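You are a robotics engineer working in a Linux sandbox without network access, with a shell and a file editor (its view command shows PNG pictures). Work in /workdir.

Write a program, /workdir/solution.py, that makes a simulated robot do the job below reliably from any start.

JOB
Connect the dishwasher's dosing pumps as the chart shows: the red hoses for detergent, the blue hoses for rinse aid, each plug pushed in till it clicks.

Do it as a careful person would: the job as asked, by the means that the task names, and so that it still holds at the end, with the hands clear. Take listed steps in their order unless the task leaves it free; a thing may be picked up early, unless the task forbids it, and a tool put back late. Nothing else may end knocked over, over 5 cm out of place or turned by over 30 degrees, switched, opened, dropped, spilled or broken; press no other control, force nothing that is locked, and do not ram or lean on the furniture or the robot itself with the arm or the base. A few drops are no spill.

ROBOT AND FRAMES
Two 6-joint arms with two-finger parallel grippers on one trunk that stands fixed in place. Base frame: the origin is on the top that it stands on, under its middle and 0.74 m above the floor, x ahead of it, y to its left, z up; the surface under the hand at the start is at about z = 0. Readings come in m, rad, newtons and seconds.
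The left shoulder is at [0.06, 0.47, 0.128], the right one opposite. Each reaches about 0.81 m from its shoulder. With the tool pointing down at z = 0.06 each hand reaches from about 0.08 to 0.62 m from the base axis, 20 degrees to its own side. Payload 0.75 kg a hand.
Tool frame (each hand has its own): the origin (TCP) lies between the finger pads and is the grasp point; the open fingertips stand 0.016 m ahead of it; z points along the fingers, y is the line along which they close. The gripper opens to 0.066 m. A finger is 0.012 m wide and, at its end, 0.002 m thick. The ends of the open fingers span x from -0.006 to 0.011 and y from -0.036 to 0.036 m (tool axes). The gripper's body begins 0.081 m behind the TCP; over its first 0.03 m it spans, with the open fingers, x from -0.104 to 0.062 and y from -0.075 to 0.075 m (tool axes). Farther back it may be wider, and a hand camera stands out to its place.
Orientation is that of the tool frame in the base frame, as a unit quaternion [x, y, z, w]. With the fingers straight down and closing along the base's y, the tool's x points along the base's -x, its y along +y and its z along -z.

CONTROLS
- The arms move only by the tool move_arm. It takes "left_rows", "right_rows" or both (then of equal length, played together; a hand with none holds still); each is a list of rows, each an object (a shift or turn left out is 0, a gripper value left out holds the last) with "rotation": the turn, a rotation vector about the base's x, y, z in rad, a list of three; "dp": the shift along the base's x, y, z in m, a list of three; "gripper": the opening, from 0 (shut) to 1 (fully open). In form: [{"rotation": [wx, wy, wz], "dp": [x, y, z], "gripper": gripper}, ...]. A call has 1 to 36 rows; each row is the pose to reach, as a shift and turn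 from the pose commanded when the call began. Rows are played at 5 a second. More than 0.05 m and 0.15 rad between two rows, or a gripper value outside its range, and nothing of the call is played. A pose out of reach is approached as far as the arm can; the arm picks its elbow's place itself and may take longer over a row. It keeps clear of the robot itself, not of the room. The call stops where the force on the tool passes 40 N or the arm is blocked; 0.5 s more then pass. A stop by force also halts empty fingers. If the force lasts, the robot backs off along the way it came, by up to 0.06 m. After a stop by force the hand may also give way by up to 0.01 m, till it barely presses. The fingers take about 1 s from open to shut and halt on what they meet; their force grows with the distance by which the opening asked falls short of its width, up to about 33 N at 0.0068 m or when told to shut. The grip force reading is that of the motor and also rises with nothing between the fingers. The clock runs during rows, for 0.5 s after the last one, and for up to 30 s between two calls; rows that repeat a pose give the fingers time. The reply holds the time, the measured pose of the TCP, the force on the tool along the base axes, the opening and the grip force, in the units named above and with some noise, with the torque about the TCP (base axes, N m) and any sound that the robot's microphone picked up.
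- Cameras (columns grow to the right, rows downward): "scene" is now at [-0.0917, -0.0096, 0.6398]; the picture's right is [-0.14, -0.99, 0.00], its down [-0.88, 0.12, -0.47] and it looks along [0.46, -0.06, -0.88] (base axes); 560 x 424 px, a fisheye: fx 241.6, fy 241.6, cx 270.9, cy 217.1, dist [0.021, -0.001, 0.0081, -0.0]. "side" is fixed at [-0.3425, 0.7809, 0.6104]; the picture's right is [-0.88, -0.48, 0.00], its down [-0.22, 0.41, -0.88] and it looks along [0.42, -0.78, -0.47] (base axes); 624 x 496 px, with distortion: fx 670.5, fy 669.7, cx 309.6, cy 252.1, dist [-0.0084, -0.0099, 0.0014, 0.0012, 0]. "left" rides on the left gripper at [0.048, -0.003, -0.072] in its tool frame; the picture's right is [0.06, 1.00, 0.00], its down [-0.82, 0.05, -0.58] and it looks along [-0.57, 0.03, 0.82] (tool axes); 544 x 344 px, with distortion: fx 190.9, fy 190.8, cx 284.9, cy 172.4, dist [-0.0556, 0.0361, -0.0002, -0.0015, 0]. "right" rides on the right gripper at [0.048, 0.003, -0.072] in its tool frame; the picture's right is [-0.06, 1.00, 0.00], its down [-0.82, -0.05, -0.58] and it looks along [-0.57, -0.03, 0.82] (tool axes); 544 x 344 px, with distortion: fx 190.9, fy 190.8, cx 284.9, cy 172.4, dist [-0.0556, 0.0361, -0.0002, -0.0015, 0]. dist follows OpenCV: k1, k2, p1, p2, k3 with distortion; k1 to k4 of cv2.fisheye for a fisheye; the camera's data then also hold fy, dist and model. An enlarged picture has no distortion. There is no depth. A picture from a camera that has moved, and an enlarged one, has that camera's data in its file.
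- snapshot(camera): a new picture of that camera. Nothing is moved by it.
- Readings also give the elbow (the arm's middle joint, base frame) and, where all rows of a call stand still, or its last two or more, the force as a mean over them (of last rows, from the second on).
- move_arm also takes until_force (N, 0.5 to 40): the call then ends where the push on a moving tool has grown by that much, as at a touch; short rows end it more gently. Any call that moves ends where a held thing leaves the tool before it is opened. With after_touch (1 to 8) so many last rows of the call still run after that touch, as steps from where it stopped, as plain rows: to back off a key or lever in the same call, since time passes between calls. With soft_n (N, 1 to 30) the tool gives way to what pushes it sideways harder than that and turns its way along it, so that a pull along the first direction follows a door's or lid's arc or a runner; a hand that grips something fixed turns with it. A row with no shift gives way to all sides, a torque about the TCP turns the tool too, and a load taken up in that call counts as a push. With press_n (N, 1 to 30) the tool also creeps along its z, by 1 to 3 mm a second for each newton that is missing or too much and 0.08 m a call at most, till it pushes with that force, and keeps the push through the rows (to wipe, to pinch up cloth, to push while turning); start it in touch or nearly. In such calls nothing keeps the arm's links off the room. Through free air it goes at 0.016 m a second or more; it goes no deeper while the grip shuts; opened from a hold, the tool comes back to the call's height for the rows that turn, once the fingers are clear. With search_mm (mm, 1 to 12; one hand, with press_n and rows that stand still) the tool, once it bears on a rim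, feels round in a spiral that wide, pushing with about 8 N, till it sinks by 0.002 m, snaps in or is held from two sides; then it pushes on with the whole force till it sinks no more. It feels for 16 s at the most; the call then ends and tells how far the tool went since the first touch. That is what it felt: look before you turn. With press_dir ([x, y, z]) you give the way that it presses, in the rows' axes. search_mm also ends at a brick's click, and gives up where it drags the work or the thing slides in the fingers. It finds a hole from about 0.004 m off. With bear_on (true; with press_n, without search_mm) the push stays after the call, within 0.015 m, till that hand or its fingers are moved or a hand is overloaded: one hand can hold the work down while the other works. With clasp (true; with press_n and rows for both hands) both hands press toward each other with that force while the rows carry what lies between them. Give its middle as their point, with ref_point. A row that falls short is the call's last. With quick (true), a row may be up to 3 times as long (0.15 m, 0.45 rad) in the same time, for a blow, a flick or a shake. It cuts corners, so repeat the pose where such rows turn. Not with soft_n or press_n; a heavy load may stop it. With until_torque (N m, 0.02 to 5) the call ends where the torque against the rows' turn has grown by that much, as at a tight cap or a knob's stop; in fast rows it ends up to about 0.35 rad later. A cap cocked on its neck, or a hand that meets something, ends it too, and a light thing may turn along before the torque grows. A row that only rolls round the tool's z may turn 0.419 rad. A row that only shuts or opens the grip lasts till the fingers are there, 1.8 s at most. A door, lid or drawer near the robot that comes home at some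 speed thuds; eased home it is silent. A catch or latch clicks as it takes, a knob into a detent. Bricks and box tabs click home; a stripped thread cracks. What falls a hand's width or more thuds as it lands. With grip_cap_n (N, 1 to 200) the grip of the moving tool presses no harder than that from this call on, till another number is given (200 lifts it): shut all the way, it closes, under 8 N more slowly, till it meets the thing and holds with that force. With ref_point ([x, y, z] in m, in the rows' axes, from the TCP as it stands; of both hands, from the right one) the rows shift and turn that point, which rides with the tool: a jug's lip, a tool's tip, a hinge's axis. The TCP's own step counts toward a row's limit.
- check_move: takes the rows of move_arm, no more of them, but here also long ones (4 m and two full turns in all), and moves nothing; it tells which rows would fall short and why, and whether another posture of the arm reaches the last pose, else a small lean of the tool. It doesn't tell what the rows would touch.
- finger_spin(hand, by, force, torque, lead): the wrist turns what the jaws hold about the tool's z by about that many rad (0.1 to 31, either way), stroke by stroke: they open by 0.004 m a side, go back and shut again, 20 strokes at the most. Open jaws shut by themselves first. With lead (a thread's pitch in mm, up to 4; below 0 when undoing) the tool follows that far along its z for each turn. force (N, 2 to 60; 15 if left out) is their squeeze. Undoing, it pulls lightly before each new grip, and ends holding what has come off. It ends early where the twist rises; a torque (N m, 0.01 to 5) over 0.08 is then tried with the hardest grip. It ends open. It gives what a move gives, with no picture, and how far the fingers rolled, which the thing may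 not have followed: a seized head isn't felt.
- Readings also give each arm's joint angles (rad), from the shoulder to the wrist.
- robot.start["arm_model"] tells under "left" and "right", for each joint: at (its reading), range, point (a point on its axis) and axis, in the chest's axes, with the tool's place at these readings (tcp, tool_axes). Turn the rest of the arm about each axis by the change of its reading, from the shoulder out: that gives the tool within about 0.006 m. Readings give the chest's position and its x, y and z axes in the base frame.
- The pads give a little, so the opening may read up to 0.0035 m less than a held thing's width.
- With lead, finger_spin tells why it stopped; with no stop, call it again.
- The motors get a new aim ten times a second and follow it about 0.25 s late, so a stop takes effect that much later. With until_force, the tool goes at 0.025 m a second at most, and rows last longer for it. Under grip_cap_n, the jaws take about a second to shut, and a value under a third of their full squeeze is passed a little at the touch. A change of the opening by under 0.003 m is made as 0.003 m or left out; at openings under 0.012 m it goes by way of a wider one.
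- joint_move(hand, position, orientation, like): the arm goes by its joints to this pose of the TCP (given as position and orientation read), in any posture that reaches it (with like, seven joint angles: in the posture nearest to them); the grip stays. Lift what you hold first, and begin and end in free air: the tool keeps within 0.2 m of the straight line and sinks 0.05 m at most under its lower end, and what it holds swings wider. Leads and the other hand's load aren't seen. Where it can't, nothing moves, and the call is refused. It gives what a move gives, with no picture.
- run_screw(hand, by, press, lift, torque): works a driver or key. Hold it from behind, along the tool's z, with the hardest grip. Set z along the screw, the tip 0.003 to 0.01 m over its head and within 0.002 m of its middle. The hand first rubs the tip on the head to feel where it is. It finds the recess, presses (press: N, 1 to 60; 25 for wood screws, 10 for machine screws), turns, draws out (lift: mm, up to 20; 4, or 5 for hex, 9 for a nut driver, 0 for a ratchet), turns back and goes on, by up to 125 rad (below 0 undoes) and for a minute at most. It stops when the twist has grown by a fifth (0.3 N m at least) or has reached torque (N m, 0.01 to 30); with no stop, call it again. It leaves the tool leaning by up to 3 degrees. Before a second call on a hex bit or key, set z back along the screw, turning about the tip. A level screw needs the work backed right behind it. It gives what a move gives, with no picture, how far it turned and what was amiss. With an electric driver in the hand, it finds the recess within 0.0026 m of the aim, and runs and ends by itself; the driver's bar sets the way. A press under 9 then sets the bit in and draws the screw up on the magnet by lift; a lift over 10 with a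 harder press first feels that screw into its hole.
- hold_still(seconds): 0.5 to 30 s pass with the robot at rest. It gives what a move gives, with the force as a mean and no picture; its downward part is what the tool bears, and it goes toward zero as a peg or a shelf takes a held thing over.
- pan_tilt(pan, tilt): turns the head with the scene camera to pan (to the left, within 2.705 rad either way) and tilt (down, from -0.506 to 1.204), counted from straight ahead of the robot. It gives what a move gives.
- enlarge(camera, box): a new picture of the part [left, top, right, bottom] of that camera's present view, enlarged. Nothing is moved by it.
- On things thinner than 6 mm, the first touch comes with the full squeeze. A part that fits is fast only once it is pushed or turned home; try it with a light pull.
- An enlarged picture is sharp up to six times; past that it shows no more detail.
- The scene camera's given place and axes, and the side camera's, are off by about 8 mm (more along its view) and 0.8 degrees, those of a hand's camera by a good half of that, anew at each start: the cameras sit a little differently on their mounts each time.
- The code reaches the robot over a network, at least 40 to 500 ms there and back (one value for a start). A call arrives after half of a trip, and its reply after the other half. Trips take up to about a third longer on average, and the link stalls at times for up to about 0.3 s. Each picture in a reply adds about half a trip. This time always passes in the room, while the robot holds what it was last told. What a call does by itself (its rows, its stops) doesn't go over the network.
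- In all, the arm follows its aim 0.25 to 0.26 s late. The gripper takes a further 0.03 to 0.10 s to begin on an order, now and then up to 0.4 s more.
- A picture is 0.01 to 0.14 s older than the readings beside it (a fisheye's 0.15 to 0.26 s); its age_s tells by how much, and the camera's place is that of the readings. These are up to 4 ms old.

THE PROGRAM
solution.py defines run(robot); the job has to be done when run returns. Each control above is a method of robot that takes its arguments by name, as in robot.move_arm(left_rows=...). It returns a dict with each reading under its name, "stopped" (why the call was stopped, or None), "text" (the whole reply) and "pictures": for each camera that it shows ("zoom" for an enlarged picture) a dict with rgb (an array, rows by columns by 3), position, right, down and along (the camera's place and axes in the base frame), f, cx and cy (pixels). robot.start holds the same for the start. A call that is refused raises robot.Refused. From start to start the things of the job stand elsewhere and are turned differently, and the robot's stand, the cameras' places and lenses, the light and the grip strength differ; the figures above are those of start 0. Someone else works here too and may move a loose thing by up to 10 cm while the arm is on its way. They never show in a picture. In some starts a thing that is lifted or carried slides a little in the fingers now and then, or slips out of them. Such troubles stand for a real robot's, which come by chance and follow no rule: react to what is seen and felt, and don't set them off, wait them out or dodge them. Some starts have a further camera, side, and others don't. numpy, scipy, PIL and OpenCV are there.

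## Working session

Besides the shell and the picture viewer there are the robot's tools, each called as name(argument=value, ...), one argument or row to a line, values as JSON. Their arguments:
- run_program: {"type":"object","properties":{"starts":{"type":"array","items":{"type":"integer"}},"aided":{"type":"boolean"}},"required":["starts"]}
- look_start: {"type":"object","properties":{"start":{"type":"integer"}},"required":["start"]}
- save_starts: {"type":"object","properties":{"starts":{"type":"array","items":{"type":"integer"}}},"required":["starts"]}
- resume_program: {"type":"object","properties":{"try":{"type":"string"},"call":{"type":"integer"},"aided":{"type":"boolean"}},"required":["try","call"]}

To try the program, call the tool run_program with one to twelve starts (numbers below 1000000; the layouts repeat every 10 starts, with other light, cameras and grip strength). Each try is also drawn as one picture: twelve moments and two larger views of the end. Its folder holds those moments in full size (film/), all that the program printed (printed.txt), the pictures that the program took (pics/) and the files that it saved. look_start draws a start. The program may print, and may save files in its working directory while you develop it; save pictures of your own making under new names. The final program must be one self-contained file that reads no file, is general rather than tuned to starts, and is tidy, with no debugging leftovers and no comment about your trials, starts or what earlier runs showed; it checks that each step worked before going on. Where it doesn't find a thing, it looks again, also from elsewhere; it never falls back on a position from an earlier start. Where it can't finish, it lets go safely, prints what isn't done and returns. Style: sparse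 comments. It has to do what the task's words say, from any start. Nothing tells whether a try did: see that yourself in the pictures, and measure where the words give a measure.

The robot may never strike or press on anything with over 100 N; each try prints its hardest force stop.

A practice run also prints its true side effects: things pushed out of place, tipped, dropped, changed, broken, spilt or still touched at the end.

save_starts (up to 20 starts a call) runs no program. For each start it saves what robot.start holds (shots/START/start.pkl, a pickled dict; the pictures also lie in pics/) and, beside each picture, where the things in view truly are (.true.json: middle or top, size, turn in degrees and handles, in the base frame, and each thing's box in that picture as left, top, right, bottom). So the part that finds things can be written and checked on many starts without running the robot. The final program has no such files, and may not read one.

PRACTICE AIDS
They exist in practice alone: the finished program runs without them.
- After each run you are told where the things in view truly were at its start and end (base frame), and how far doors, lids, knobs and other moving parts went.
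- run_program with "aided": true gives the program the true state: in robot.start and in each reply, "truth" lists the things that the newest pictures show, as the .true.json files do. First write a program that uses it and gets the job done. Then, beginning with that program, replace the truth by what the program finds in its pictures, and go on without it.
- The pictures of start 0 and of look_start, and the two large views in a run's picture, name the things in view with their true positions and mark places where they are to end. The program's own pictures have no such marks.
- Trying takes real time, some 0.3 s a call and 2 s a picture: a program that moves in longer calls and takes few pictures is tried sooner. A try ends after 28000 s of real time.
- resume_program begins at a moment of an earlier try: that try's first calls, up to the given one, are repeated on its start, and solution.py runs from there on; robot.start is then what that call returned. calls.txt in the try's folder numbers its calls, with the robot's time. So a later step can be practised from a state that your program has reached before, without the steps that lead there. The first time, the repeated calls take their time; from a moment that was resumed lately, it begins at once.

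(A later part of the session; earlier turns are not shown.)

```bash
cd /workdir && sed -n 1,420p solution.py
```

```text
"""Connects the dosing hoses as the chart shows.

The head camera finds the rig and the hoses. Each hand's camera then measures the plug, its seat in the fingers and
the port, and the plug is pushed in till it clicks. Lengths are in metres, poses are 4 x 4 matrices.
"""

from collections import namedtuple
from itertools import combinations

import cv2
import numpy as np
from scipy.spatial.transform import Rotation

X, Y, Z = np.eye(3)
Fit = namedtuple("Fit", "view share count")


def turn(vector):
    return cv2.Rodrigues(np.asarray(vector, float))[0]


def turn_vector(matrix):
    return Rotation.from_matrix(matrix).as_rotvec()


def pose(place=(0, 0, 0), axes=np.eye(3)):
    out = np.eye(4)
    out[:3, :3], out[:3, 3] = axes, place
    return out


def inverse(frame):
    return pose(-frame[:3, :3].T @ frame[:3, 3], frame[:3, :3].T)


def apply(frame, points):
    return np.asarray(points, float) @ frame[:3, :3].T + frame[:3, 3]


def nudge(step, pivot):
    """The motion that turns by step[3:] about pivot and shifts by step[:3]."""
    axes = turn(step[3:])
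    return pose(pivot - axes @ pivot + step[:3], axes)


def unit(vectors):
    vectors = np.asarray(vectors, float)
    return vectors / (np.linalg.norm(vectors, axis=-1, keepdims=True) + 1e-12)


class Picture:
    def __init__(self, data):
        self.rgb = np.asarray(data["rgb"], np.float32)
        axes = np.column_stack([data["right"], data["down"], data["along"]])
        self.camera = pose(data["position"], Rotation.from_matrix(axes).as_matrix())
        self.focal = np.array([data["f"], data.get("fy", data["f"])], float)
        self.centre = np.array([data["cx"], data["cy"]], float)
        self.dist = np.append(data.get("dist", []), np.zeros(5))
        self.fisheye = data.get("model") == "fisheye"
        self.size = np.array(self.rgb.shape[1::-1])
        self.smooth = cv2.GaussianBlur(self.rgb, (0, 0), 0.8)

    def pixels(self, points):
        """Pixels of points that are given in the camera's frame."""
        xy = points[..., :2] / np.maximum(points[..., 2:], 1e-3)
        r2 = (xy**2).sum(-1, keepdims=True)
        k = self.dist
        if self.fisheye:
            r = np.sqrt(r2) + 1e-9
            a = np.arctan(r)
            xy = xy * a * (1 + k[0] * a**2 + k[1] * a**4 + k[2] * a**6 + k[3] * a**8) / r
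        elif k.any():
            r2 = np.minimum(r2, 5.0)
            skew = k[[3, 2]]
            xy = xy * (1 + k[0] * r2 + k[1] * r2**2 + k[4] * r2**3 + 2 * (xy @ skew)[..., None]) + r2 * skew
        return xy * self.focal + self.centre

    def inside(self, pixels, margin=0):
        return ((pixels >= margin) & (pixels <= self.size - 1 - margin)).all(-1)


def sample(image, pixels):
    grid = np.asarray(pixels, np.float32)
    flat = grid.reshape(-1, 2)
    side = int(np.sqrt(len(flat))) + 1
    square = np.resize(flat, (side, side, 2))
    out = cv2.remap(image, square, None, cv2.INTER_LINEAR, borderMode=cv2.BORDER_REPLICATE)
    return out.reshape(side * side, -1)[:len(flat)].reshape(grid.shape[:-1] + image.shape[2:])


def line_edges(a, b, outward, step, spacing=0.003):
    """Edge points from a to b: place, direction, the way across, and the change of colour that way."""
    a, b = np.asarray(a, float), np.asarray(b, float)
    count = max(2, int(np.linalg.norm(b - a) / spacing))
    places = a + np.outer((np.arange(count) + 1) / (count + 1), b - a)
    return np.stack(np.broadcast_arrays(places, unit(b - a), outward, unit(step)), axis=1)


def rect_edges(centre, u, v, step):
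    centre = np.asarray(centre, float)
    return np.concatenate([line_edges(centre + a - b, centre + a + b, unit(a), step)
                           for a, b in ((u, v), (-u, v), (v, u), (-v, u))])


def ring_edges(centre, radius, step, count):
    angles = np.linspace(0, 2 * np.pi, count, endpoint=False)
    out = np.outer(np.cos(angles), Y) + np.outer(np.sin(angles), Z)
    return np.stack(np.broadcast_arrays(centre + radius * out, np.cross(X, out), out, unit(step)), axis=1)


def behind(outlines, margin=0.006):
    """A test for the pixels that these outlines, in the camera's frame, cover."""
    def hidden(picture, pixels):
        mask = np.zeros(picture.size[::-1], np.uint8)
        for outline in outlines:
            outline = np.round(picture.pixels(outline)).astype(np.int32)
            cv2.fillPoly(mask, [outline], 1)
            cv2.polylines(mask, [outline], True, 1, max(1, int(2 * margin * picture.focal[0])))
        return sample(mask, pixels) > 0
    return hidden


def change_along(change, step):
    """How much of a change of colour goes the way of a step; a step of nothing stands for any way."""
    return np.where(step.any(-1), (change * step).sum(-1), np.linalg.norm(change, axis=-1))


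def find_edges(picture, view, edges, reach, hidden=None):
    """Seeks each edge across itself; gives the pixels found, the normals and how clear each find is."""
    at = picture.pixels(apply(view, edges[:, 0]))
    along, out = (picture.pixels(apply(view, edges[:, 0] + 1e-4 * edges[:, i])) - at for i in (1, 2))
    along = unit(along)
    normal = along[:, ::-1] * [1, -1]
    normal *= np.sign((normal * out).sum(1))[:, None]
    offsets = np.arange(-reach - 2, reach + 3)
    track = at[:, None] + offsets[:, None] * normal[:, None]
    profile = sum(sample(picture.smooth, track + s * along[:, None]) for s in (-1.5, 0, 1.5)) / 3
    slope = change_along(profile[:, 2:] - profile[:, :-2], edges[:, None, 3])
    contrast = change_along(np.log((profile[:, 2:] + 20) / (profile[:, :-2] + 20)), edges[:, None, 3])
    peak = (slope[:, 1:-1] >= slope[:, :-2]) & (slope[:, 1:-1] > slope[:, 2:])
    merit = peak * np.clip(contrast[:, 1:-1], 0, 0.6) * np.exp(-0.5 * (offsets[2:-2] / (reach + 0.5))**2)
    if hidden is not None:
        merit *= ~hidden(picture, track[:, 2:-2])
    rows, best = np.arange(len(at)), merit.argmax(1)
    left, top, right = (slope[rows, best + i] for i in range(3))
    shift = offsets[best + 2] + np.clip(0.5 * (left - right) / np.minimum(left - 2 * top + right, -1e-6), -1, 1)
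    seen = picture.inside(at, 3) & (apply(view, edges[:, 0])[:, 2] > 0.02)
    if hidden is not None:
        seen &= ~hidden(picture, at)
    return at + shift[:, None] * normal, normal, seen * np.clip(merit[rows, best] / 0.1 - 0.3, 0, 1), seen


def fit_view(pictures, edges_of, view, pivot, spread, reaches, hidden=None, start=None):
    """Fits a thing's pose in the camera's frame to its edges. Reaches are angles; spread is the prior's."""
    step = np.zeros(6) if start is None else np.array(start, float)
    prior = np.diag(1 / np.square(spread))
    for reach in reaches:
        finds = []
        for picture in pictures:
            now = view @ nudge(step, pivot)
            edges, span = edges_of(now), max(2, int(reach * picture.focal[0]))
            found, normal, clear, seen = find_edges(picture, now, edges, span, hidden)
            finds.append((picture, edges[seen, 0], found[seen], normal[seen], clear[seen], max(0.6, span / 4)))

        def misses(step):
            now = view @ nudge(step, pivot)
            return np.concatenate([((p.pixels(apply(now, places)) - found) * normal).sum(1) / scale
                                   for p, places, found, normal, _, scale in finds])

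        clear = np.concatenate([f[4] for f in finds])
        for _ in range(4):
            miss = misses(step)
            slope = np.column_stack([(misses(step + d) - miss) / 1e-5 for d in 1e-5 * np.eye(6)])
            weight = clear / (1 + miss**2 / 2)**2
            information = 0.3 * slope.T * weight @ slope + prior
            step = step - np.linalg.solve(information, 0.3 * slope.T * weight @ miss + prior @ step)
    return Fit(view @ nudge(step, pivot), weight.sum() / max(len(weight), 1), weight.sum())


def search_view(picture, edges, view, pivot, steps, blur, hidden=None, most=0.4):
    """Of many steps away from view, the one that lays the edges best on the picture's."""
    logs = np.log(cv2.GaussianBlur(picture.rgb, (0, 0), blur) + 20)
    at = picture.pixels(apply(view, edges[:, 0]))
    keep = picture.inside(at, -40) & (apply(view, edges[:, 0])[:, 2] > 0.02)
    edges, at = edges[keep], at[keep]
    along, out = (picture.pixels(apply(view, edges[:, 0] + 1e-4 * edges[:, i])) - at for i in (1, 2))
    normal = unit(along)[:, ::-1] * [1, -1]
    normal *= blur * np.sign((normal * out).sum(1))[:, None]
    grid = np.dstack(np.meshgrid(*map(np.arange, picture.size)))
    free = np.float32(picture.inside(grid, 2) & (True if hidden is None else ~hidden(picture, grid)))
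    scores = []
    for some in np.array_split(steps, len(steps) // 500 + 1):
        turned = Rotation.from_rotvec(some[:, 3:]).as_matrix()
        places = (edges[:, 0] - pivot) @ turned.transpose(0, 2, 1) + pivot + some[:, None, :3]
        at = picture.pixels(apply(view, places))
        contrast = change_along(sample(logs, at + normal) - sample(logs, at - normal), edges[:, 3])
        scores.append((np.clip(contrast, -most, most) * sample(free, at)).sum(1))
    return steps[np.concatenate(scores).argmax()]


def step_grid(*ranges):
    """All steps that lie within (limit, spacing) on each of the six axes."""
    axes = [np.arange(-round(r[0] / r[1]), round(r[0] / r[1]) + 1) * r[1] if r else [0.0] for r in ranges]
    return np.stack(np.meshgrid(*axes), -1).reshape(-1, 6)


RED, BLUE, WHITE, DARK, GREY, TABLE = (np.log(np.array(c) + 20.0) for c in (
    (170, 25, 22), (25, 60, 150), (200, 195, 185), (22, 22, 22), (105, 105, 105), (140, 118, 85)))


def finger_corners(width, side):
    """A finger's outline as its camera sees it: inner edge, the tip's two corners, outer edge."""
    corners = np.array([[-19.5, 4.8, -35], [-1.3, -0.5, 14.3], [8.7, -0.2, 15.4], [17.4, 21, -30]]) / 1000
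    return (corners + width / 2 * Y) * [1, side, 1]


def finger_edges(width):
    edges = []
    for side in (1, -1):
        a, b, c, d = finger_corners(width, side)
        edges += [line_edges(p, q, out, GREY - DARK, 0.0015)
                  for p, q, out in ((a, b, -side * Y), (b, c, -side * Y), (c, d, X + Z))]
    return np.concatenate(edges)


def finger_outlines(width):
    outlines = []
    for side in (1, -1):
        a, b, c, d = finger_corners(width, side)
        root, wide = a + 0.6 * (a - b), 0.1 * side * Y
        corners = np.array([root, b, c, d, d + wide + 0.001 * X, root + wide])
        outlines.append(np.concatenate([np.linspace(p, q, 8) for p, q in zip(corners, np.roll(corners, -1, 0))]))
    return outlines


# The rig's frame: origin under the middle of the block's face, x into the faces, y to the left.
PORT_Z = 0.04
COLOURS = {"red": RED, "blue": BLUE}
CHART = {"red": (("OUTLET", 0.33), ("IN", 0.199), ("OUT", 0.145), ("WASH", 0.03)),
         "blue": (("OUTLET", -0.33), ("IN", -0.145), ("OUT", -0.199), ("RINSE", -0.03))}
PORTS = [y for ports in CHART.values() for _, y in ports]


def rig_edges(from_above):
    edges = []
    for colour, side in ((RED, 1), (BLUE, -1)):
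        can, pump, block = side * np.array([0.33, 0.172, 0.03])
        for y, face, hole, rim in ((can, colour, 0.0034, 0.0051), (pump + 0.027, WHITE, 0.004, 0),
                                   (pump - 0.027, WHITE, 0.004, 0), (block, DARK, 0.0035, 0.005)):
            label = rect_edges([0, y, 0.062], 0.0219 * Y, 0.0064 * Z, (GREY if face is DARK else face) - DARK)
            edges += [label, ring_edges(np.array([0, y, PORT_Z]), hole, GREY - DARK, 20)]
            if rim:
                edges.append(ring_edges(np.array([0, y, PORT_Z]), rim, face - GREY, 20))
        for y, half, z, face in ((can, 0.045, 0.0017, colour), (pump, 0.05, 0.003, WHITE), (block, 0.027, 0.002, DARK)):
            edges.append(line_edges([0.001, y - half, z], [0.001, y + half, z], -Z, TABLE - face))
        for z, out in ((0.058, -Z), (0.0664, Z)):
            edges.append(line_edges([0, block - 0.018, z], [0, block + 0.018, z], out, DARK - WHITE, 0.002))
        edges += [line_edges([0.003, side * 0.062, 0.005], [0.003, side * 0.062, 0.065], side * Y, TABLE - DARK),
                  rect_edges([0, can, 0.1119], 0.044 * Y, 0.025 * Z, colour - WHITE),
                  ring_edges(np.array([-0.0126, pump, 0.1009]), 0.0081, colour - GREY, 16),
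                  ring_edges(np.array([-0.0076, pump, 0.1009]), 0.0259, WHITE - colour, 32)]
        if from_above:
            edges.append(rect_edges([0.0354, pump, 0.1321], 0.045 * Y, 0.015 * X, WHITE - colour))
            edges += [line_edges([0.002, y, 0], [0.002, y, 0.15], out, TABLE - colour, 0.005)
                      for y, out in ((can + 0.05, Y), (can - 0.05, -Y))]
    return np.concatenate(edges)


def face_edges(y, plugged):
    """The finer edges on the face that has a port at y; the labels' ends stand in for ports that plugs hide."""
    side, colour = (1, RED) if y > 0 else (-1, BLUE)

    def level(y, half, z, out, step):
        return line_edges([0, y - half, z], [0, y + half, z], out, step, 0.002)

    if abs(y) > 0.3:
        middle, half, ports, face = y, 0.0497, [y], colour
        edges = [level(y, 0.04, 0.0868, -Z, colour - WHITE)]
    elif abs(y) > 0.1:
        middle, half, ports, face = side * 0.172, 0.0536, [side * 0.145, side * 0.199], WHITE
        edges = [ring_edges(np.array([-0.007, middle, 0.1011]), 0.0259, WHITE - colour, 64)]
    else:
        middle, half, ports, face = 0, 0.0619, [y, -y], DARK
        edges = [level(y, 0.018, z, out, DARK - WHITE) for y in ports for z, out in ((0.058, -Z), (0.0664, Z))]
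    for y in ports:
        around_label = GREY if face is DARK else face
        edges += [level(y, 0.02, z, out, around_label - DARK) for z, out in ((0.0556, -Z), (0.0685, Z))]
        if plugged:
            edges += [line_edges([0, y + end, 0.056], [0, y + end, 0.068], unit(end * Y), around_label - DARK, 0.0012)
                      for end in (0.0219, -0.0219)]
            continue
        edges.append(ring_edges(np.array([0, y, PORT_Z]), 0.00396, GREY - DARK, 24))
        if face is not WHITE:
            edges.append(ring_edges(np.array([0, y, PORT_Z]), 0.00474, face - GREY, 24))
    for s in (1, -1):
        edges.append(line_edges([0.003, middle + s * half, 0.007], [0.003, middle + s * half, 0.06], s * Y,
                                (TABLE - face) * (face is not WHITE), 0.0015))
    return np.concatenate(edges)


RIG_EDGES, RIG_EDGES_FROM_ABOVE = rig_edges(False), rig_edges(True)

# A plug's frame: origin in its middle, x toward the pin. Its body is three eight-cornered rings.
PLUG_HALF, PLUG_Z, HOSE_LENGTH, HOSE_SPREAD = 0.024, 0.0074, 0.38, 0.072
PLUG_RINGS = np.array([[[x, r * np.cos(a), r * np.sin(a)] for a in np.pi / 8 * np.arange(1, 16, 2)]
                       for x, r in ((-0.024, 0.0045), (-0.016, 0.008), (0.01, 0.008))])
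HANGING_HOSE = np.array([[-24, 5, 3], [-24, -5, 3], [-50, -8, -30], [-50, 8, -30]]) / 1000


def plug_outline(view):
    corners = apply(view, PLUG_RINGS.reshape(-1, 3))
    return corners[cv2.convexHull(np.float32(1000 * corners[:, :2] / corners[:, 2:]), returnPoints=False)[:, 0]]


def plug_edges(view, colour):
    """The edges of the facets in sight; across the outline the colour also grows paler."""
    rings, beside, eye = PLUG_RINGS, np.roll(PLUG_RINGS, -1, 1), inverse(view)[:3, 3]
    normals = np.cross(beside[:-1] - rings[:-1], rings[1:] - rings[:-1])
    shown = np.vstack([[eye[0] < -PLUG_HALF] * 8, ((eye - rings[:-1]) * normals).sum(-1) > 0, [False] * 8])
    lines = [(rings[k, i], beside[k, i], shown[k, i], shown[k + 1, i]) for k, i in np.ndindex(3, 8)]
    lines += [(rings[k, i], rings[k + 1, i], shown[k + 1, i - 1], shown[k + 1, i]) for k, i in np.ndindex(2, 8)]
    edges = []
    for a, b, one, other in lines:
        under_hose = a[2] + b[2] < -0.005 and abs(a[1] + b[1]) < 0.009
        steps = [np.zeros(3)] + [COLOURS[colour].mean() - COLOURS[colour]] * int(one != other)
        if (one or other) and not under_hose:
            edges += [line_edges(a, b, unit(a + b + 0.012 * X), step, 0.001) for step in steps]
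    return np.concatenate(edges)


def difference(a, b):
    return np.append(a[:3, 3] - b[:3, 3], turn_vector(a[:3, :3] @ b[:3, :3].T))


def moved(frame, step):
    step = np.append(step, np.zeros(3))
    return pose(frame[:3, 3] + step[:3], turn(step[3:6]) @ frame[:3, :3])


def between(a, b, shift, angle):
    """Even steps from a to b, none longer than shift and angle."""
    whole = difference(b, a)
    count = int(max(np.linalg.norm(whole[:3]) / shift, np.linalg.norm(whole[3:]) / angle)) + 1
    return [moved(a, whole * (i + 1) / count) for i in range(count)]


class Arm:
    """One arm. Its joints are soft and stick, so each aim leads its joint by the width of that play."""

    JOINTS = [0, 1, 3, 4, 5, 6]
    STIFFNESS = np.array([150, 300, 250, 80, 70, 10])
    MOST_SAG = np.array([0.012, 0.012, 0.015, 0.04, 0.04, 0.04])

    def __init__(self, robot, side):
        self.robot, self.side = robot, side
        model = robot.start["arm_model"][side]
        chest = np.array(robot.start["chest position"])
        self.rest = np.array(model["at"])[self.JOINTS]
        self.hinges = np.array(model["point"])[self.JOINTS] + chest
        self.axes = unit(np.array(model["axis"])[self.JOINTS])
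        self.rest_tcp = np.array(model["tcp"]) + chest
        self.clicked = False
        self.read(robot.start)
        self.aim, self.sag = self.tool, np.zeros(6)

    def read(self, reply):
        self.tool = pose(reply[self.side + "_position"],
                         Rotation.from_quat(reply[self.side + "_orientation"]).as_matrix())
        self.joints = np.array(reply[self.side + "_joint angles"])[self.JOINTS]
        self.width = reply[self.side + "_width"]
        self.force = np.array(reply[self.side + "_wrist_force"])
        self.stopped = reply.get("stopped")
        self.clicked |= "snap" in str(reply.get("heard", ""))

    def jacobian(self, joints):
        frame, axes, hinges = np.eye(4), [], []
        for axis, hinge, angle in zip(self.axes, self.hinges, joints - self.rest):
            axes.append(frame[:3, :3] @ axis)
            hinges.append(apply(frame, hinge))
            frame = frame @ nudge(np.append(np.zeros(3), axis * angle), hinge)
        return np.vstack([np.cross(axes, apply(frame, self.rest_tcp) - np.array(hinges)).T, np.transpose(axes)])

    def play(self, tool):
        reach = np.linalg.norm(tool[:2, 3] - self.hinges[0, :2])
        return np.array([0.0025, 0.003 + 0.028 * reach, 0.007, 0.002, 0.003, 0.001])

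    def rows(self, aims):
        steps = [difference(aim, self.aim) for aim in aims]
        return [{"dp": step[:3].tolist(), "rotation": step[3:].tolist()} for step in steps]

    def send(self, aims, gripper=None):
        aims = [aim for a, b in zip([self.aim] + aims, aims) for aim in between(a, b, 0.048, 0.145)]
        for first in range(0, len(aims), 36):
            rows = self.rows(aims[first:first + 36])
            if gripper is not None:
                rows[0]["gripper"] = gripper
            reply = self.robot.move_arm(**{self.side + "_rows": rows})
            self.read(reply)
            self.aim = moved(self.tool, self.sag) if "out of reach" in reply["text"] else aims[first:first + 36][-1]
            if self.stopped:
                self.aim, self.sag = self.tool, np.zeros(6)
                break

    def reaches(self, goals):
        return "short" not in self.robot.check_move(**{self.side + "_rows": self.rows(goals)})["text"]

    def go(self, goals, gripper=None, pace=0.03):
        place, joints, aims = self.tool, self.joints, []
        for goal in goals:
            for step in between(place, goal, pace, 0.1):
                change = np.linalg.lstsq(self.jacobian(joints), difference(step, place), rcond=0.005)[0]
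                place, joints = step, joints + change
                way = np.sign(change) * (abs(change) > 0.0008)
                aims.append(moved(place, self.sag + self.jacobian(joints) @ (way * self.play(place))))
        before = self.joints
        self.send(aims + aims[-1:], gripper)
        if not self.stopped:
            jacobian, play = self.jacobian(self.joints), self.play(self.tool)
            lead, sag = np.linalg.solve(jacobian, np.column_stack([difference(self.aim, self.tool), self.sag])).T
            went = (abs(self.joints - before) > 0.001) & (way != 0)
```

run_program(
  starts=[200,201,202,203,204,205,206,207,208,209],
)

```text
start 200: the program ran to its end; ended at 595 s after 450 calls; force stops 0; side effects: none; picture: runs/034_start200/film.png
truly, at the start (base frame, m): red hose middle [0.1, 0.283, 0.004]; red hose plug middle [0.201, 0.345, 0.007], turned -76.0 degrees; red hose plug middle [0.219, 0.275, 0.007], turned -76.0 degrees; red hose middle [0.081, 0.16, 0.004]; red hose plug middle [0.199, 0.17, 0.007], turned -103.0 degrees; red hose plug middle [0.183, 0.1, 0.007], turned -103.0 degrees; blue hose middle [0.122, -0.278, 0.004]; blue hose plug middle [0.24, -0.293, 0.007], turned -115.0 degrees; blue hose plug middle [0.209, -0.359, 0.007], turned -115.0 degrees; blue hose middle [0.134, 0.043, 0.004]; blue hose plug middle [0.25, 0.07, 0.007], turned -94.0 degrees; blue hose plug middle [0.244, -0.001, 0.007], turned -94.0 degrees
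truly, at the end (base frame, m): red hose middle [0.18, 0.284, 0.021]; red hose plug middle [0.29, 0.35, 0.04], turned -90.0 degrees; red hose plug middle [0.29, 0.219, 0.04], turned -90.0 degrees; red hose middle [0.179, 0.107, 0.023]; red hose plug middle [0.29, 0.165, 0.04], turned -90.0 degrees; red hose plug middle [0.29, 0.05, 0.04], turned -90.0 degrees; blue hose middle [0.185, -0.218, 0.021]; blue hose plug middle [0.29, -0.125, 0.04], turned -89.0 degrees; blue hose plug middle [0.29, -0.31, 0.04], turned -91.0 degrees; blue hose middle [0.183, -0.095, 0.025]; blue hose plug middle [0.29, -0.01, 0.04], turned -90.0 degrees; blue hose plug middle [0.29, -0.179, 0.04], turned -90.0 degrees
All eight plugs are clicked in as the chart shows.

start 201: the program ran to its end; ended at 583 s after 458 calls; force stops 0; side effects: none; picture: runs/034_start201/film.png
truly, at the start (base frame, m): red hose middle [0.086, 0.285, 0.004]; red hose plug middle [0.184, 0.352, 0.007], turned -73.0 degrees; red hose plug middle [0.205, 0.283, 0.007], turned -73.0 degrees; red hose middle [0.084, 0.116, 0.004]; red hose plug middle [0.197, 0.154, 0.007], turned -89.0 degrees; red hose plug middle [0.198, 0.082, 0.007], turned -89.0 degrees; blue hose middle [0.129, -0.284, 0.004]; blue hose plug middle [0.242, -0.247, 0.007], turned -90.0 degrees; blue hose plug middle [0.243, -0.319, 0.007], turned -90.0 degrees; blue hose middle [0.09, -0.118, 0.004]; blue hose plug middle [0.171, -0.031, 0.007], turned -60.0 degrees; blue hose plug middle [0.207, -0.094, 0.007], turned -60.0 degrees
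truly, at the end (base frame, m): red hose middle [0.18, 0.286, 0.022]; red hose plug middle [0.29, 0.35, 0.04], turned -90.0 degrees; red hose plug middle [0.29, 0.219, 0.04], turned -91.0 degrees; red hose middle [0.179, 0.108, 0.022]; red hose plug middle [0.29, 0.165, 0.04], turned -91.0 degrees; red hose plug middle [0.29, 0.05, 0.04], turned -90.0 degrees; blue hose middle [0.184, -0.217, 0.025]; blue hose plug middle [0.29, -0.125, 0.04], turned -90.0 degrees; blue hose plug middle [0.29, -0.31, 0.04], turned -90.0 degrees; blue hose middle [0.183, -0.094, 0.021]; blue hose plug middle [0.29, -0.01, 0.04], turned -90.0 degrees; blue hose plug middle [0.29, -0.179, 0.04], turned -90.0 degrees
All eight plugs are clicked in as the chart shows.

start 202: the program ran to its end; ended at 558 s after 414 calls; force stops 0; side effects: none; picture: runs/034_start202/film.png
truly, at the start (base frame, m): red hose middle [-0.013, 0.224, 0.004]; red hose plug middle [0.091, 0.282, 0.007], turned -79.0 degrees; red hose plug middle [0.106, 0.211, 0.007], turned -79.0 degrees; red hose middle [0.041, 0.108, 0.004]; red hose plug middle [0.16, 0.104, 0.007], turned -110.0 degrees; red hose plug middle [0.135, 0.036, 0.007], turned -110.0 degrees; blue hose middle [0.056, -0.276, 0.004]; blue hose plug middle [0.159, -0.218, 0.007], turned -78.0 degrees; blue hose plug middle [0.174, -0.288, 0.007], turned -78.0 degrees; blue hose middle [0.112, -0.107, 0.004]; blue hose plug middle [0.216, -0.049, 0.007], turned -79.0 degrees; blue hose plug middle [0.23, -0.119, 0.007], turned -79.0 degrees
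truly, at the end (base frame, m): red hose middle [0.18, 0.285, 0.022]; red hose plug middle [0.29, 0.35, 0.04], turned -90.0 degrees; red hose plug middle [0.29, 0.219, 0.04], turned -90.0 degrees; red hose middle [0.179, 0.109, 0.022]; red hose plug middle [0.29, 0.165, 0.04], turned -91.0 degrees; red hose plug middle [0.29, 0.05, 0.04], turned -91.0 degrees; blue hose middle [0.184, -0.217, 0.026]; blue hose plug middle [0.29, -0.125, 0.04], turned -90.0 degrees; blue hose plug middle [0.29, -0.31, 0.04], turned -90.0 degrees; blue hose middle [0.183, -0.095, 0.021]; blue hose plug middle [0.29, -0.01, 0.04], turned -89.0 degrees; blue hose plug middle [0.29, -0.179, 0.04], turned -90.0 degrees
All eight plugs are clicked in as the chart shows.

start 203: the program ran to its end; ended at 512 s after 400 calls; force stops 0; side effects: none; picture: runs/034_start203/film.png
truly, at the start (base frame, m): red hose middle [0.049, 0.284, 0.004]; red hose plug middle [0.168, 0.278, 0.007], turned -110.0 degrees; red hose plug middle [0.143, 0.21, 0.007], turned -110.0 degrees; red hose middle [0.097, 0.172, 0.004]; red hose plug middle [0.215, 0.162, 0.007], turned -113.0 degrees; red hose plug middle [0.187, 0.095, 0.007], turned -113.0 degrees; blue hose middle [0.046, -0.292, 0.004]; blue hose plug middle [0.159, -0.255, 0.007], turned -90.0 degrees; blue hose plug middle [0.159, -0.327, 0.007], turned -90.0 degrees; blue hose middle [0.135, -0.101, 0.004]; blue hose plug middle [0.252, -0.126, 0.007], turned -120.0 degrees; blue hose plug middle [0.216, -0.188, 0.007], turned -120.0 degrees
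truly, at the end (base frame, m): red hose middle [0.18, 0.285, 0.022]; red hose plug middle [0.29, 0.35, 0.04], turned -89.0 degrees; red hose plug middle [0.29, 0.219, 0.04], turned -90.0 degrees; red hose middle [0.179, 0.108, 0.023]; red hose plug middle [0.29, 0.165, 0.04], turned -91.0 degrees; red hose plug middle [0.29, 0.05, 0.04], turned -90.0 degrees; blue hose middle [0.184, -0.216, 0.025]; blue hose plug middle [0.29, -0.125, 0.04], turned -90.0 degrees; blue hose plug middle [0.29, -0.31, 0.04], turned -92.0 degrees; blue hose middle [0.183, -0.095, 0.021]; blue hose plug middle [0.29, -0.01, 0.04], turned -89.0 degrees; blue hose plug middle [0.29, -0.179, 0.04], turned -90.0 degrees
All eight plugs are clicked in as the chart shows.

start 204: the program ran to its end; ended at 538 s after 446 calls; force stops 0; side effects: none; picture: runs/034_start204/film.png
truly, at the start (base frame, m): red hose middle [0.005, 0.281, 0.004]; red hose plug middle [0.124, 0.274, 0.007], turned -111.0 degrees; red hose plug middle [0.098, 0.207, 0.007], turned -111.0 degrees; red hose middle [0.1, 0.099, 0.004]; red hose plug middle [0.214, 0.067, 0.007], turned -123.0 degrees; red hose plug middle [0.175, 0.007, 0.007], turned -123.0 degrees; blue hose middle [0.059, -0.285, 0.004]; blue hose plug middle [0.173, -0.253, 0.007], turned -92.0 degrees; blue hose plug middle [0.171, -0.324, 0.007], turned -92.0 degrees; blue hose middle [0.136, -0.059, 0.004]; blue hose plug middle [0.254, -0.045, 0.007], turned -101.0 degrees; blue hose plug middle [0.24, -0.116, 0.007], turned -101.0 degrees
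truly, at the end (base frame, m): red hose middle [0.18, 0.284, 0.021]; red hose plug middle [0.29, 0.35, 0.039], turned -90.0 degrees; red hose plug middle [0.29, 0.219, 0.04], turned -90.0 degrees; red hose middle [0.179, 0.108, 0.022]; red hose plug middle [0.29, 0.165, 0.04], turned -91.0 degrees; red hose plug middle [0.29, 0.05, 0.04], turned -90.0 degrees; blue hose middle [0.184, -0.217, 0.026]; blue hose plug middle [0.29, -0.125, 0.04], turned -90.0 degrees; blue hose plug middle [0.29, -0.31, 0.04], turned -90.0 degrees; blue hose middle [0.183, -0.094, 0.021]; blue hose plug middle [0.29, -0.01, 0.04], turned -90.0 degrees; blue hose plug middle [0.29, -0.179, 0.04], turned -91.0 degrees
All eight plugs are clicked in as the chart shows.

start 205: the program ran to its end; ended at 540 s after 463 calls; force stops 1, the hardest at 40 N; side effects: none; picture: runs/034_start205/film.png
truly, at the start (base frame, m): red hose middle [0.128, 0.206, 0.004]; red hose plug middle [0.225, 0.274, 0.007], turned -73.0 degrees; red hose plug middle [0.247, 0.205, 0.007], turned -73.0 degrees; red hose middle [0.143, 0.081, 0.004]; red hose plug middle [0.259, 0.105, 0.007], turned -96.0 degrees; red hose plug middle [0.252, 0.033, 0.007], turned -96.0 degrees; blue hose middle [0.053, -0.204, 0.006]; blue hose plug middle [0.159, -0.24, 0.01], turned 84.0 degrees; blue hose plug middle [0.143, -0.26, 0.01], turned 42.0 degrees; blue hose middle [0.141, -0.073, 0.004]; blue hose plug middle [0.249, -0.016, 0.007], turned -77.0 degrees; blue hose plug middle [0.254, -0.083, 0.007], turned -76.0 degrees
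truly, at the end (base frame, m): red hose middle [0.18, 0.284, 0.021]; red hose plug middle [0.29, 0.35, 0.04], turned -90.0 degrees; red hose plug middle [0.29, 0.219, 0.04], turned -90.0 degrees; red hose middle [0.179, 0.108, 0.022]; red hose plug middle [0.29, 0.165, 0.04], turned -90.0 degrees; red hose plug middle [0.29, 0.05, 0.04], turned -90.0 degrees; blue hose middle [0.184, -0.218, 0.03]; blue hose plug middle [0.29, -0.31, 0.04], turned 89.0 degrees; blue hose plug middle [0.29, -0.125, 0.04], turned 91.0 degrees; blue hose middle [0.183, -0.095, 0.023]; blue hose plug middle [0.29, -0.01, 0.04], turned -89.0 degrees; blue hose plug middle [0.29, -0.179, 0.04], turned -90.0 degrees
All eight plugs are clicked in as the chart shows.

start 206: the program ran to its end; ended at 502 s after 421 calls; force stops 0; side effects: none; picture: runs/034_start206/film.png
truly, at the start (base frame, m): red hose middle [0.009, 0.241, 0.004]; red hose plug middle [0.081, 0.336, 0.007], turned -55.0 degrees; red hose plug middle [0.123, 0.277, 0.007], turned -54.0 degrees; red hose middle [0.044, 0.098, 0.004]; red hose plug middle [0.143, 0.164, 0.007], turned -74.0 degrees; red hose plug middle [0.163, 0.094, 0.007], turned -74.0 degrees; blue hose middle [0.04, -0.304, 0.004]; blue hose plug middle [0.156, -0.276, 0.007], turned -94.0 degrees; blue hose plug middle [0.151, -0.348, 0.007], turned -94.0 degrees; blue hose middle [0.062, -0.146, 0.004]; blue hose plug middle [0.134, -0.051, 0.007], turned -55.0 degrees; blue hose plug middle [0.175, -0.11, 0.007], turned -55.0 degrees
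truly, at the end (base frame, m): red hose middle [0.13, 0.286, 0.022]; red hose plug middle [0.24, 0.35, 0.04], turned -90.0 degrees; red hose plug middle [0.24, 0.22, 0.04], turned -92.0 degrees; red hose middle [0.129, 0.109, 0.022]; red hose plug middle [0.24, 0.165, 0.04], turned -90.0 degrees; red hose plug middle [0.24, 0.05, 0.04], turned -91.0 degrees; blue hose middle [0.134, -0.217, 0.026]; blue hose plug middle [0.24, -0.125, 0.04], turned -90.0 degrees; blue hose plug middle [0.24, -0.31, 0.04], turned -91.0 degrees; blue hose middle [0.134, -0.095, 0.021]; blue hose plug middle [0.24, -0.01, 0.04], turned -90.0 degrees; blue hose plug middle [0.24, -0.179, 0.04], turned -90.0 degrees
All eight plugs are clicked in as the chart shows.

start 207: the program ran to its end; ended at 511 s after 432 calls; force stops 0; side effects: none; picture: runs/034_start207/film.png
truly, at the start (base frame, m): red hose middle [0.124, 0.293, 0.004]; red hose plug middle [0.208, 0.377, 0.007], turned -62.0 degrees; red hose plug middle [0.241, 0.313, 0.007], turned -62.0 degrees; red hose middle [0.151, 0.112, 0.004]; red hose plug middle [0.269, 0.118, 0.007], turned -105.0 degrees; red hose plug middle [0.251, 0.049, 0.007], turned -105.0 degrees; blue hose middle [0.06, -0.273, 0.004]; blue hose plug middle [0.175, -0.241, 0.007], turned -92.0 degrees; blue hose plug middle [0.172, -0.313, 0.007], turned -92.0 degrees; blue hose middle [0.112, -0.095, 0.004]; blue hose plug middle [0.231, -0.102, 0.007], turned -111.0 degrees; blue hose plug middle [0.204, -0.169, 0.007], turned -111.0 degrees
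truly, at the end (base frame, m): red hose middle [0.18, 0.285, 0.023]; red hose plug middle [0.29, 0.35, 0.04], turned -90.0 degrees; red hose plug middle [0.29, 0.219, 0.04], turned -90.0 degrees; red hose middle [0.179, 0.108, 0.023]; red hose plug middle [0.29, 0.165, 0.04], turned -89.0 degrees; red hose plug middle [0.29, 0.05, 0.04], turned -90.0 degrees; blue hose middle [0.184, -0.217, 0.025]; blue hose plug middle [0.29, -0.125, 0.04], turned -90.0 degrees; blue hose plug middle [0.29, -0.31, 0.04], turned -90.0 degrees; blue hose middle [0.183, -0.096, 0.021]; blue hose plug middle [0.29, -0.01, 0.04], turned -88.0 degrees; blue hose plug middle [0.29, -0.179, 0.04], turned -90.0 degrees
All eight plugs are clicked in as the chart shows.

start 208: the program ran to its end; ended at 674 s after 412 calls; force stops 0; side effects: none; picture: runs/034_start208/film.png
truly, at the start (base frame, m): red hose middle [0.137, 0.248, 0.004]; red hose plug middle [0.221, 0.333, 0.007], turned -62.0 degrees; red hose plug middle [0.254, 0.27, 0.007], turned -62.0 degrees; red hose middle [0.153, 0.115, 0.004]; red hose plug middle [0.257, 0.172, 0.007], turned -79.0 degrees; red hose plug middle [0.271, 0.101, 0.007], turned -79.0 degrees; blue hose middle [0.098, -0.283, 0.004]; blue hose plug middle [0.216, -0.272, 0.007], turned -102.0 degrees; blue hose plug middle [0.201, -0.342, 0.007], turned -102.0 degrees; blue hose middle [0.075, -0.117, 0.004]; blue hose plug middle [0.183, -0.068, 0.007], turned -83.0 degrees; blue hose plug middle [0.191, -0.14, 0.007], turned -83.0 degrees
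truly, at the end (base frame, m): red hose middle [0.18, 0.284, 0.021]; red hose plug middle [0.29, 0.35, 0.04], turned -90.0 degrees; red hose plug middle [0.29, 0.219, 0.04], turned -90.0 degrees; red hose middle [0.179, 0.11, 0.022]; red hose plug middle [0.29, 0.165, 0.04], turned -91.0 degrees; red hose plug middle [0.29, 0.051, 0.04], turned -92.0 degrees; blue hose middle [0.184, -0.217, 0.025]; blue hose plug middle [0.29, -0.125, 0.04], turned -90.0 degrees; blue hose plug middle [0.29, -0.31, 0.04], turned -91.0 degrees; blue hose middle [0.183, -0.094, 0.021]; blue hose plug middle [0.29, -0.01, 0.04], turned -90.0 degrees; blue hose plug middle [0.29, -0.179, 0.04], turned -91.0 degrees
All eight plugs are clicked in as the chart shows.

start 209: the program ran to its end; ended at 575 s after 466 calls; force stops 0; side effects: none; picture: runs/034_start209/film.png
truly, at the start (base frame, m): red hose middle [-0.023, 0.197, 0.004]; red hose plug middle [0.067, 0.284, 0.007], turned -62.0 degrees; red hose plug middle [0.094, 0.202, 0.008], turned -66.0 degrees; red hose middle [0.117, 0.205, 0.004]; red hose plug middle [0.236, 0.208, 0.007], turned -106.0 degrees; red hose plug middle [0.216, 0.139, 0.007], turned -106.0 degrees; blue hose middle [0.075, -0.23, 0.004]; blue hose plug middle [0.187, -0.19, 0.007], turned -88.0 degrees; blue hose plug middle [0.189, -0.262, 0.007], turned -88.0 degrees; blue hose middle [0.135, -0.072, 0.004]; blue hose plug middle [0.236, -0.009, 0.007], turned -76.0 degrees; blue hose plug middle [0.254, -0.079, 0.007], turned -76.0 degrees
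truly, at the end (base frame, m): red hose middle [0.18, 0.284, 0.021]; red hose plug middle [0.29, 0.35, 0.04], turned -90.0 degrees; red hose plug middle [0.29, 0.219, 0.04], turned -90.0 degrees; red hose middle [0.179, 0.108, 0.022]; red hose plug middle [0.29, 0.165, 0.04], turned -90.0 degrees; red hose plug middle [0.29, 0.05, 0.04], turned -91.0 degrees; blue hose middle [0.185, -0.217, 0.021]; blue hose plug middle [0.29, -0.125, 0.04], turned -89.0 degrees; blue hose plug middle [0.29, -0.31, 0.04], turned -91.0 degrees; blue hose middle [0.183, -0.094, 0.025]; blue hose plug middle [0.29, -0.01, 0.04], turned -90.0 degrees; blue hose plug middle [0.29, -0.179, 0.04], turned -91.0 degrees
All eight plugs are clicked in as the chart shows.
```

View /workdir/runs/034_start205/film.png

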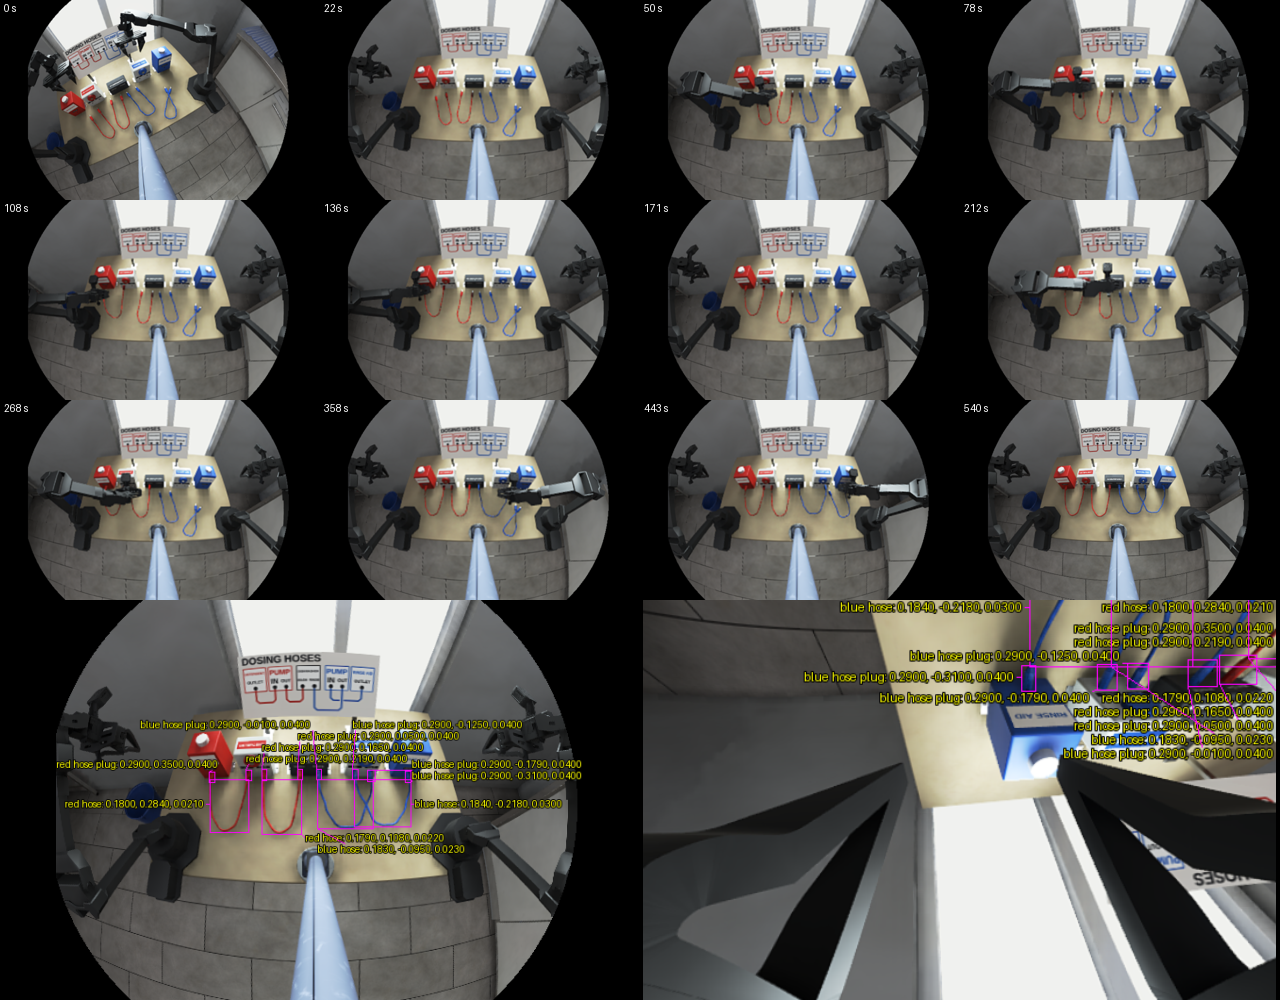

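```bash
cd /workdir && cp solution.py dev/sol034.py && ls runs/034_start205 && grep -n -i -E "stop|force" runs/034_start205/calls.txt | head -20; sed -n 1,5p runs/034_start205/calls.txt | cut -c1-300
```

```text
calls.txt
film
film.png
pics
printed.txt
solution.py
1 3.0 s move_arm
2 6.7 s move_arm
3 8.2 s pan_tilt
4 8.2 s snapshot
5 8.3 s enlarge
```

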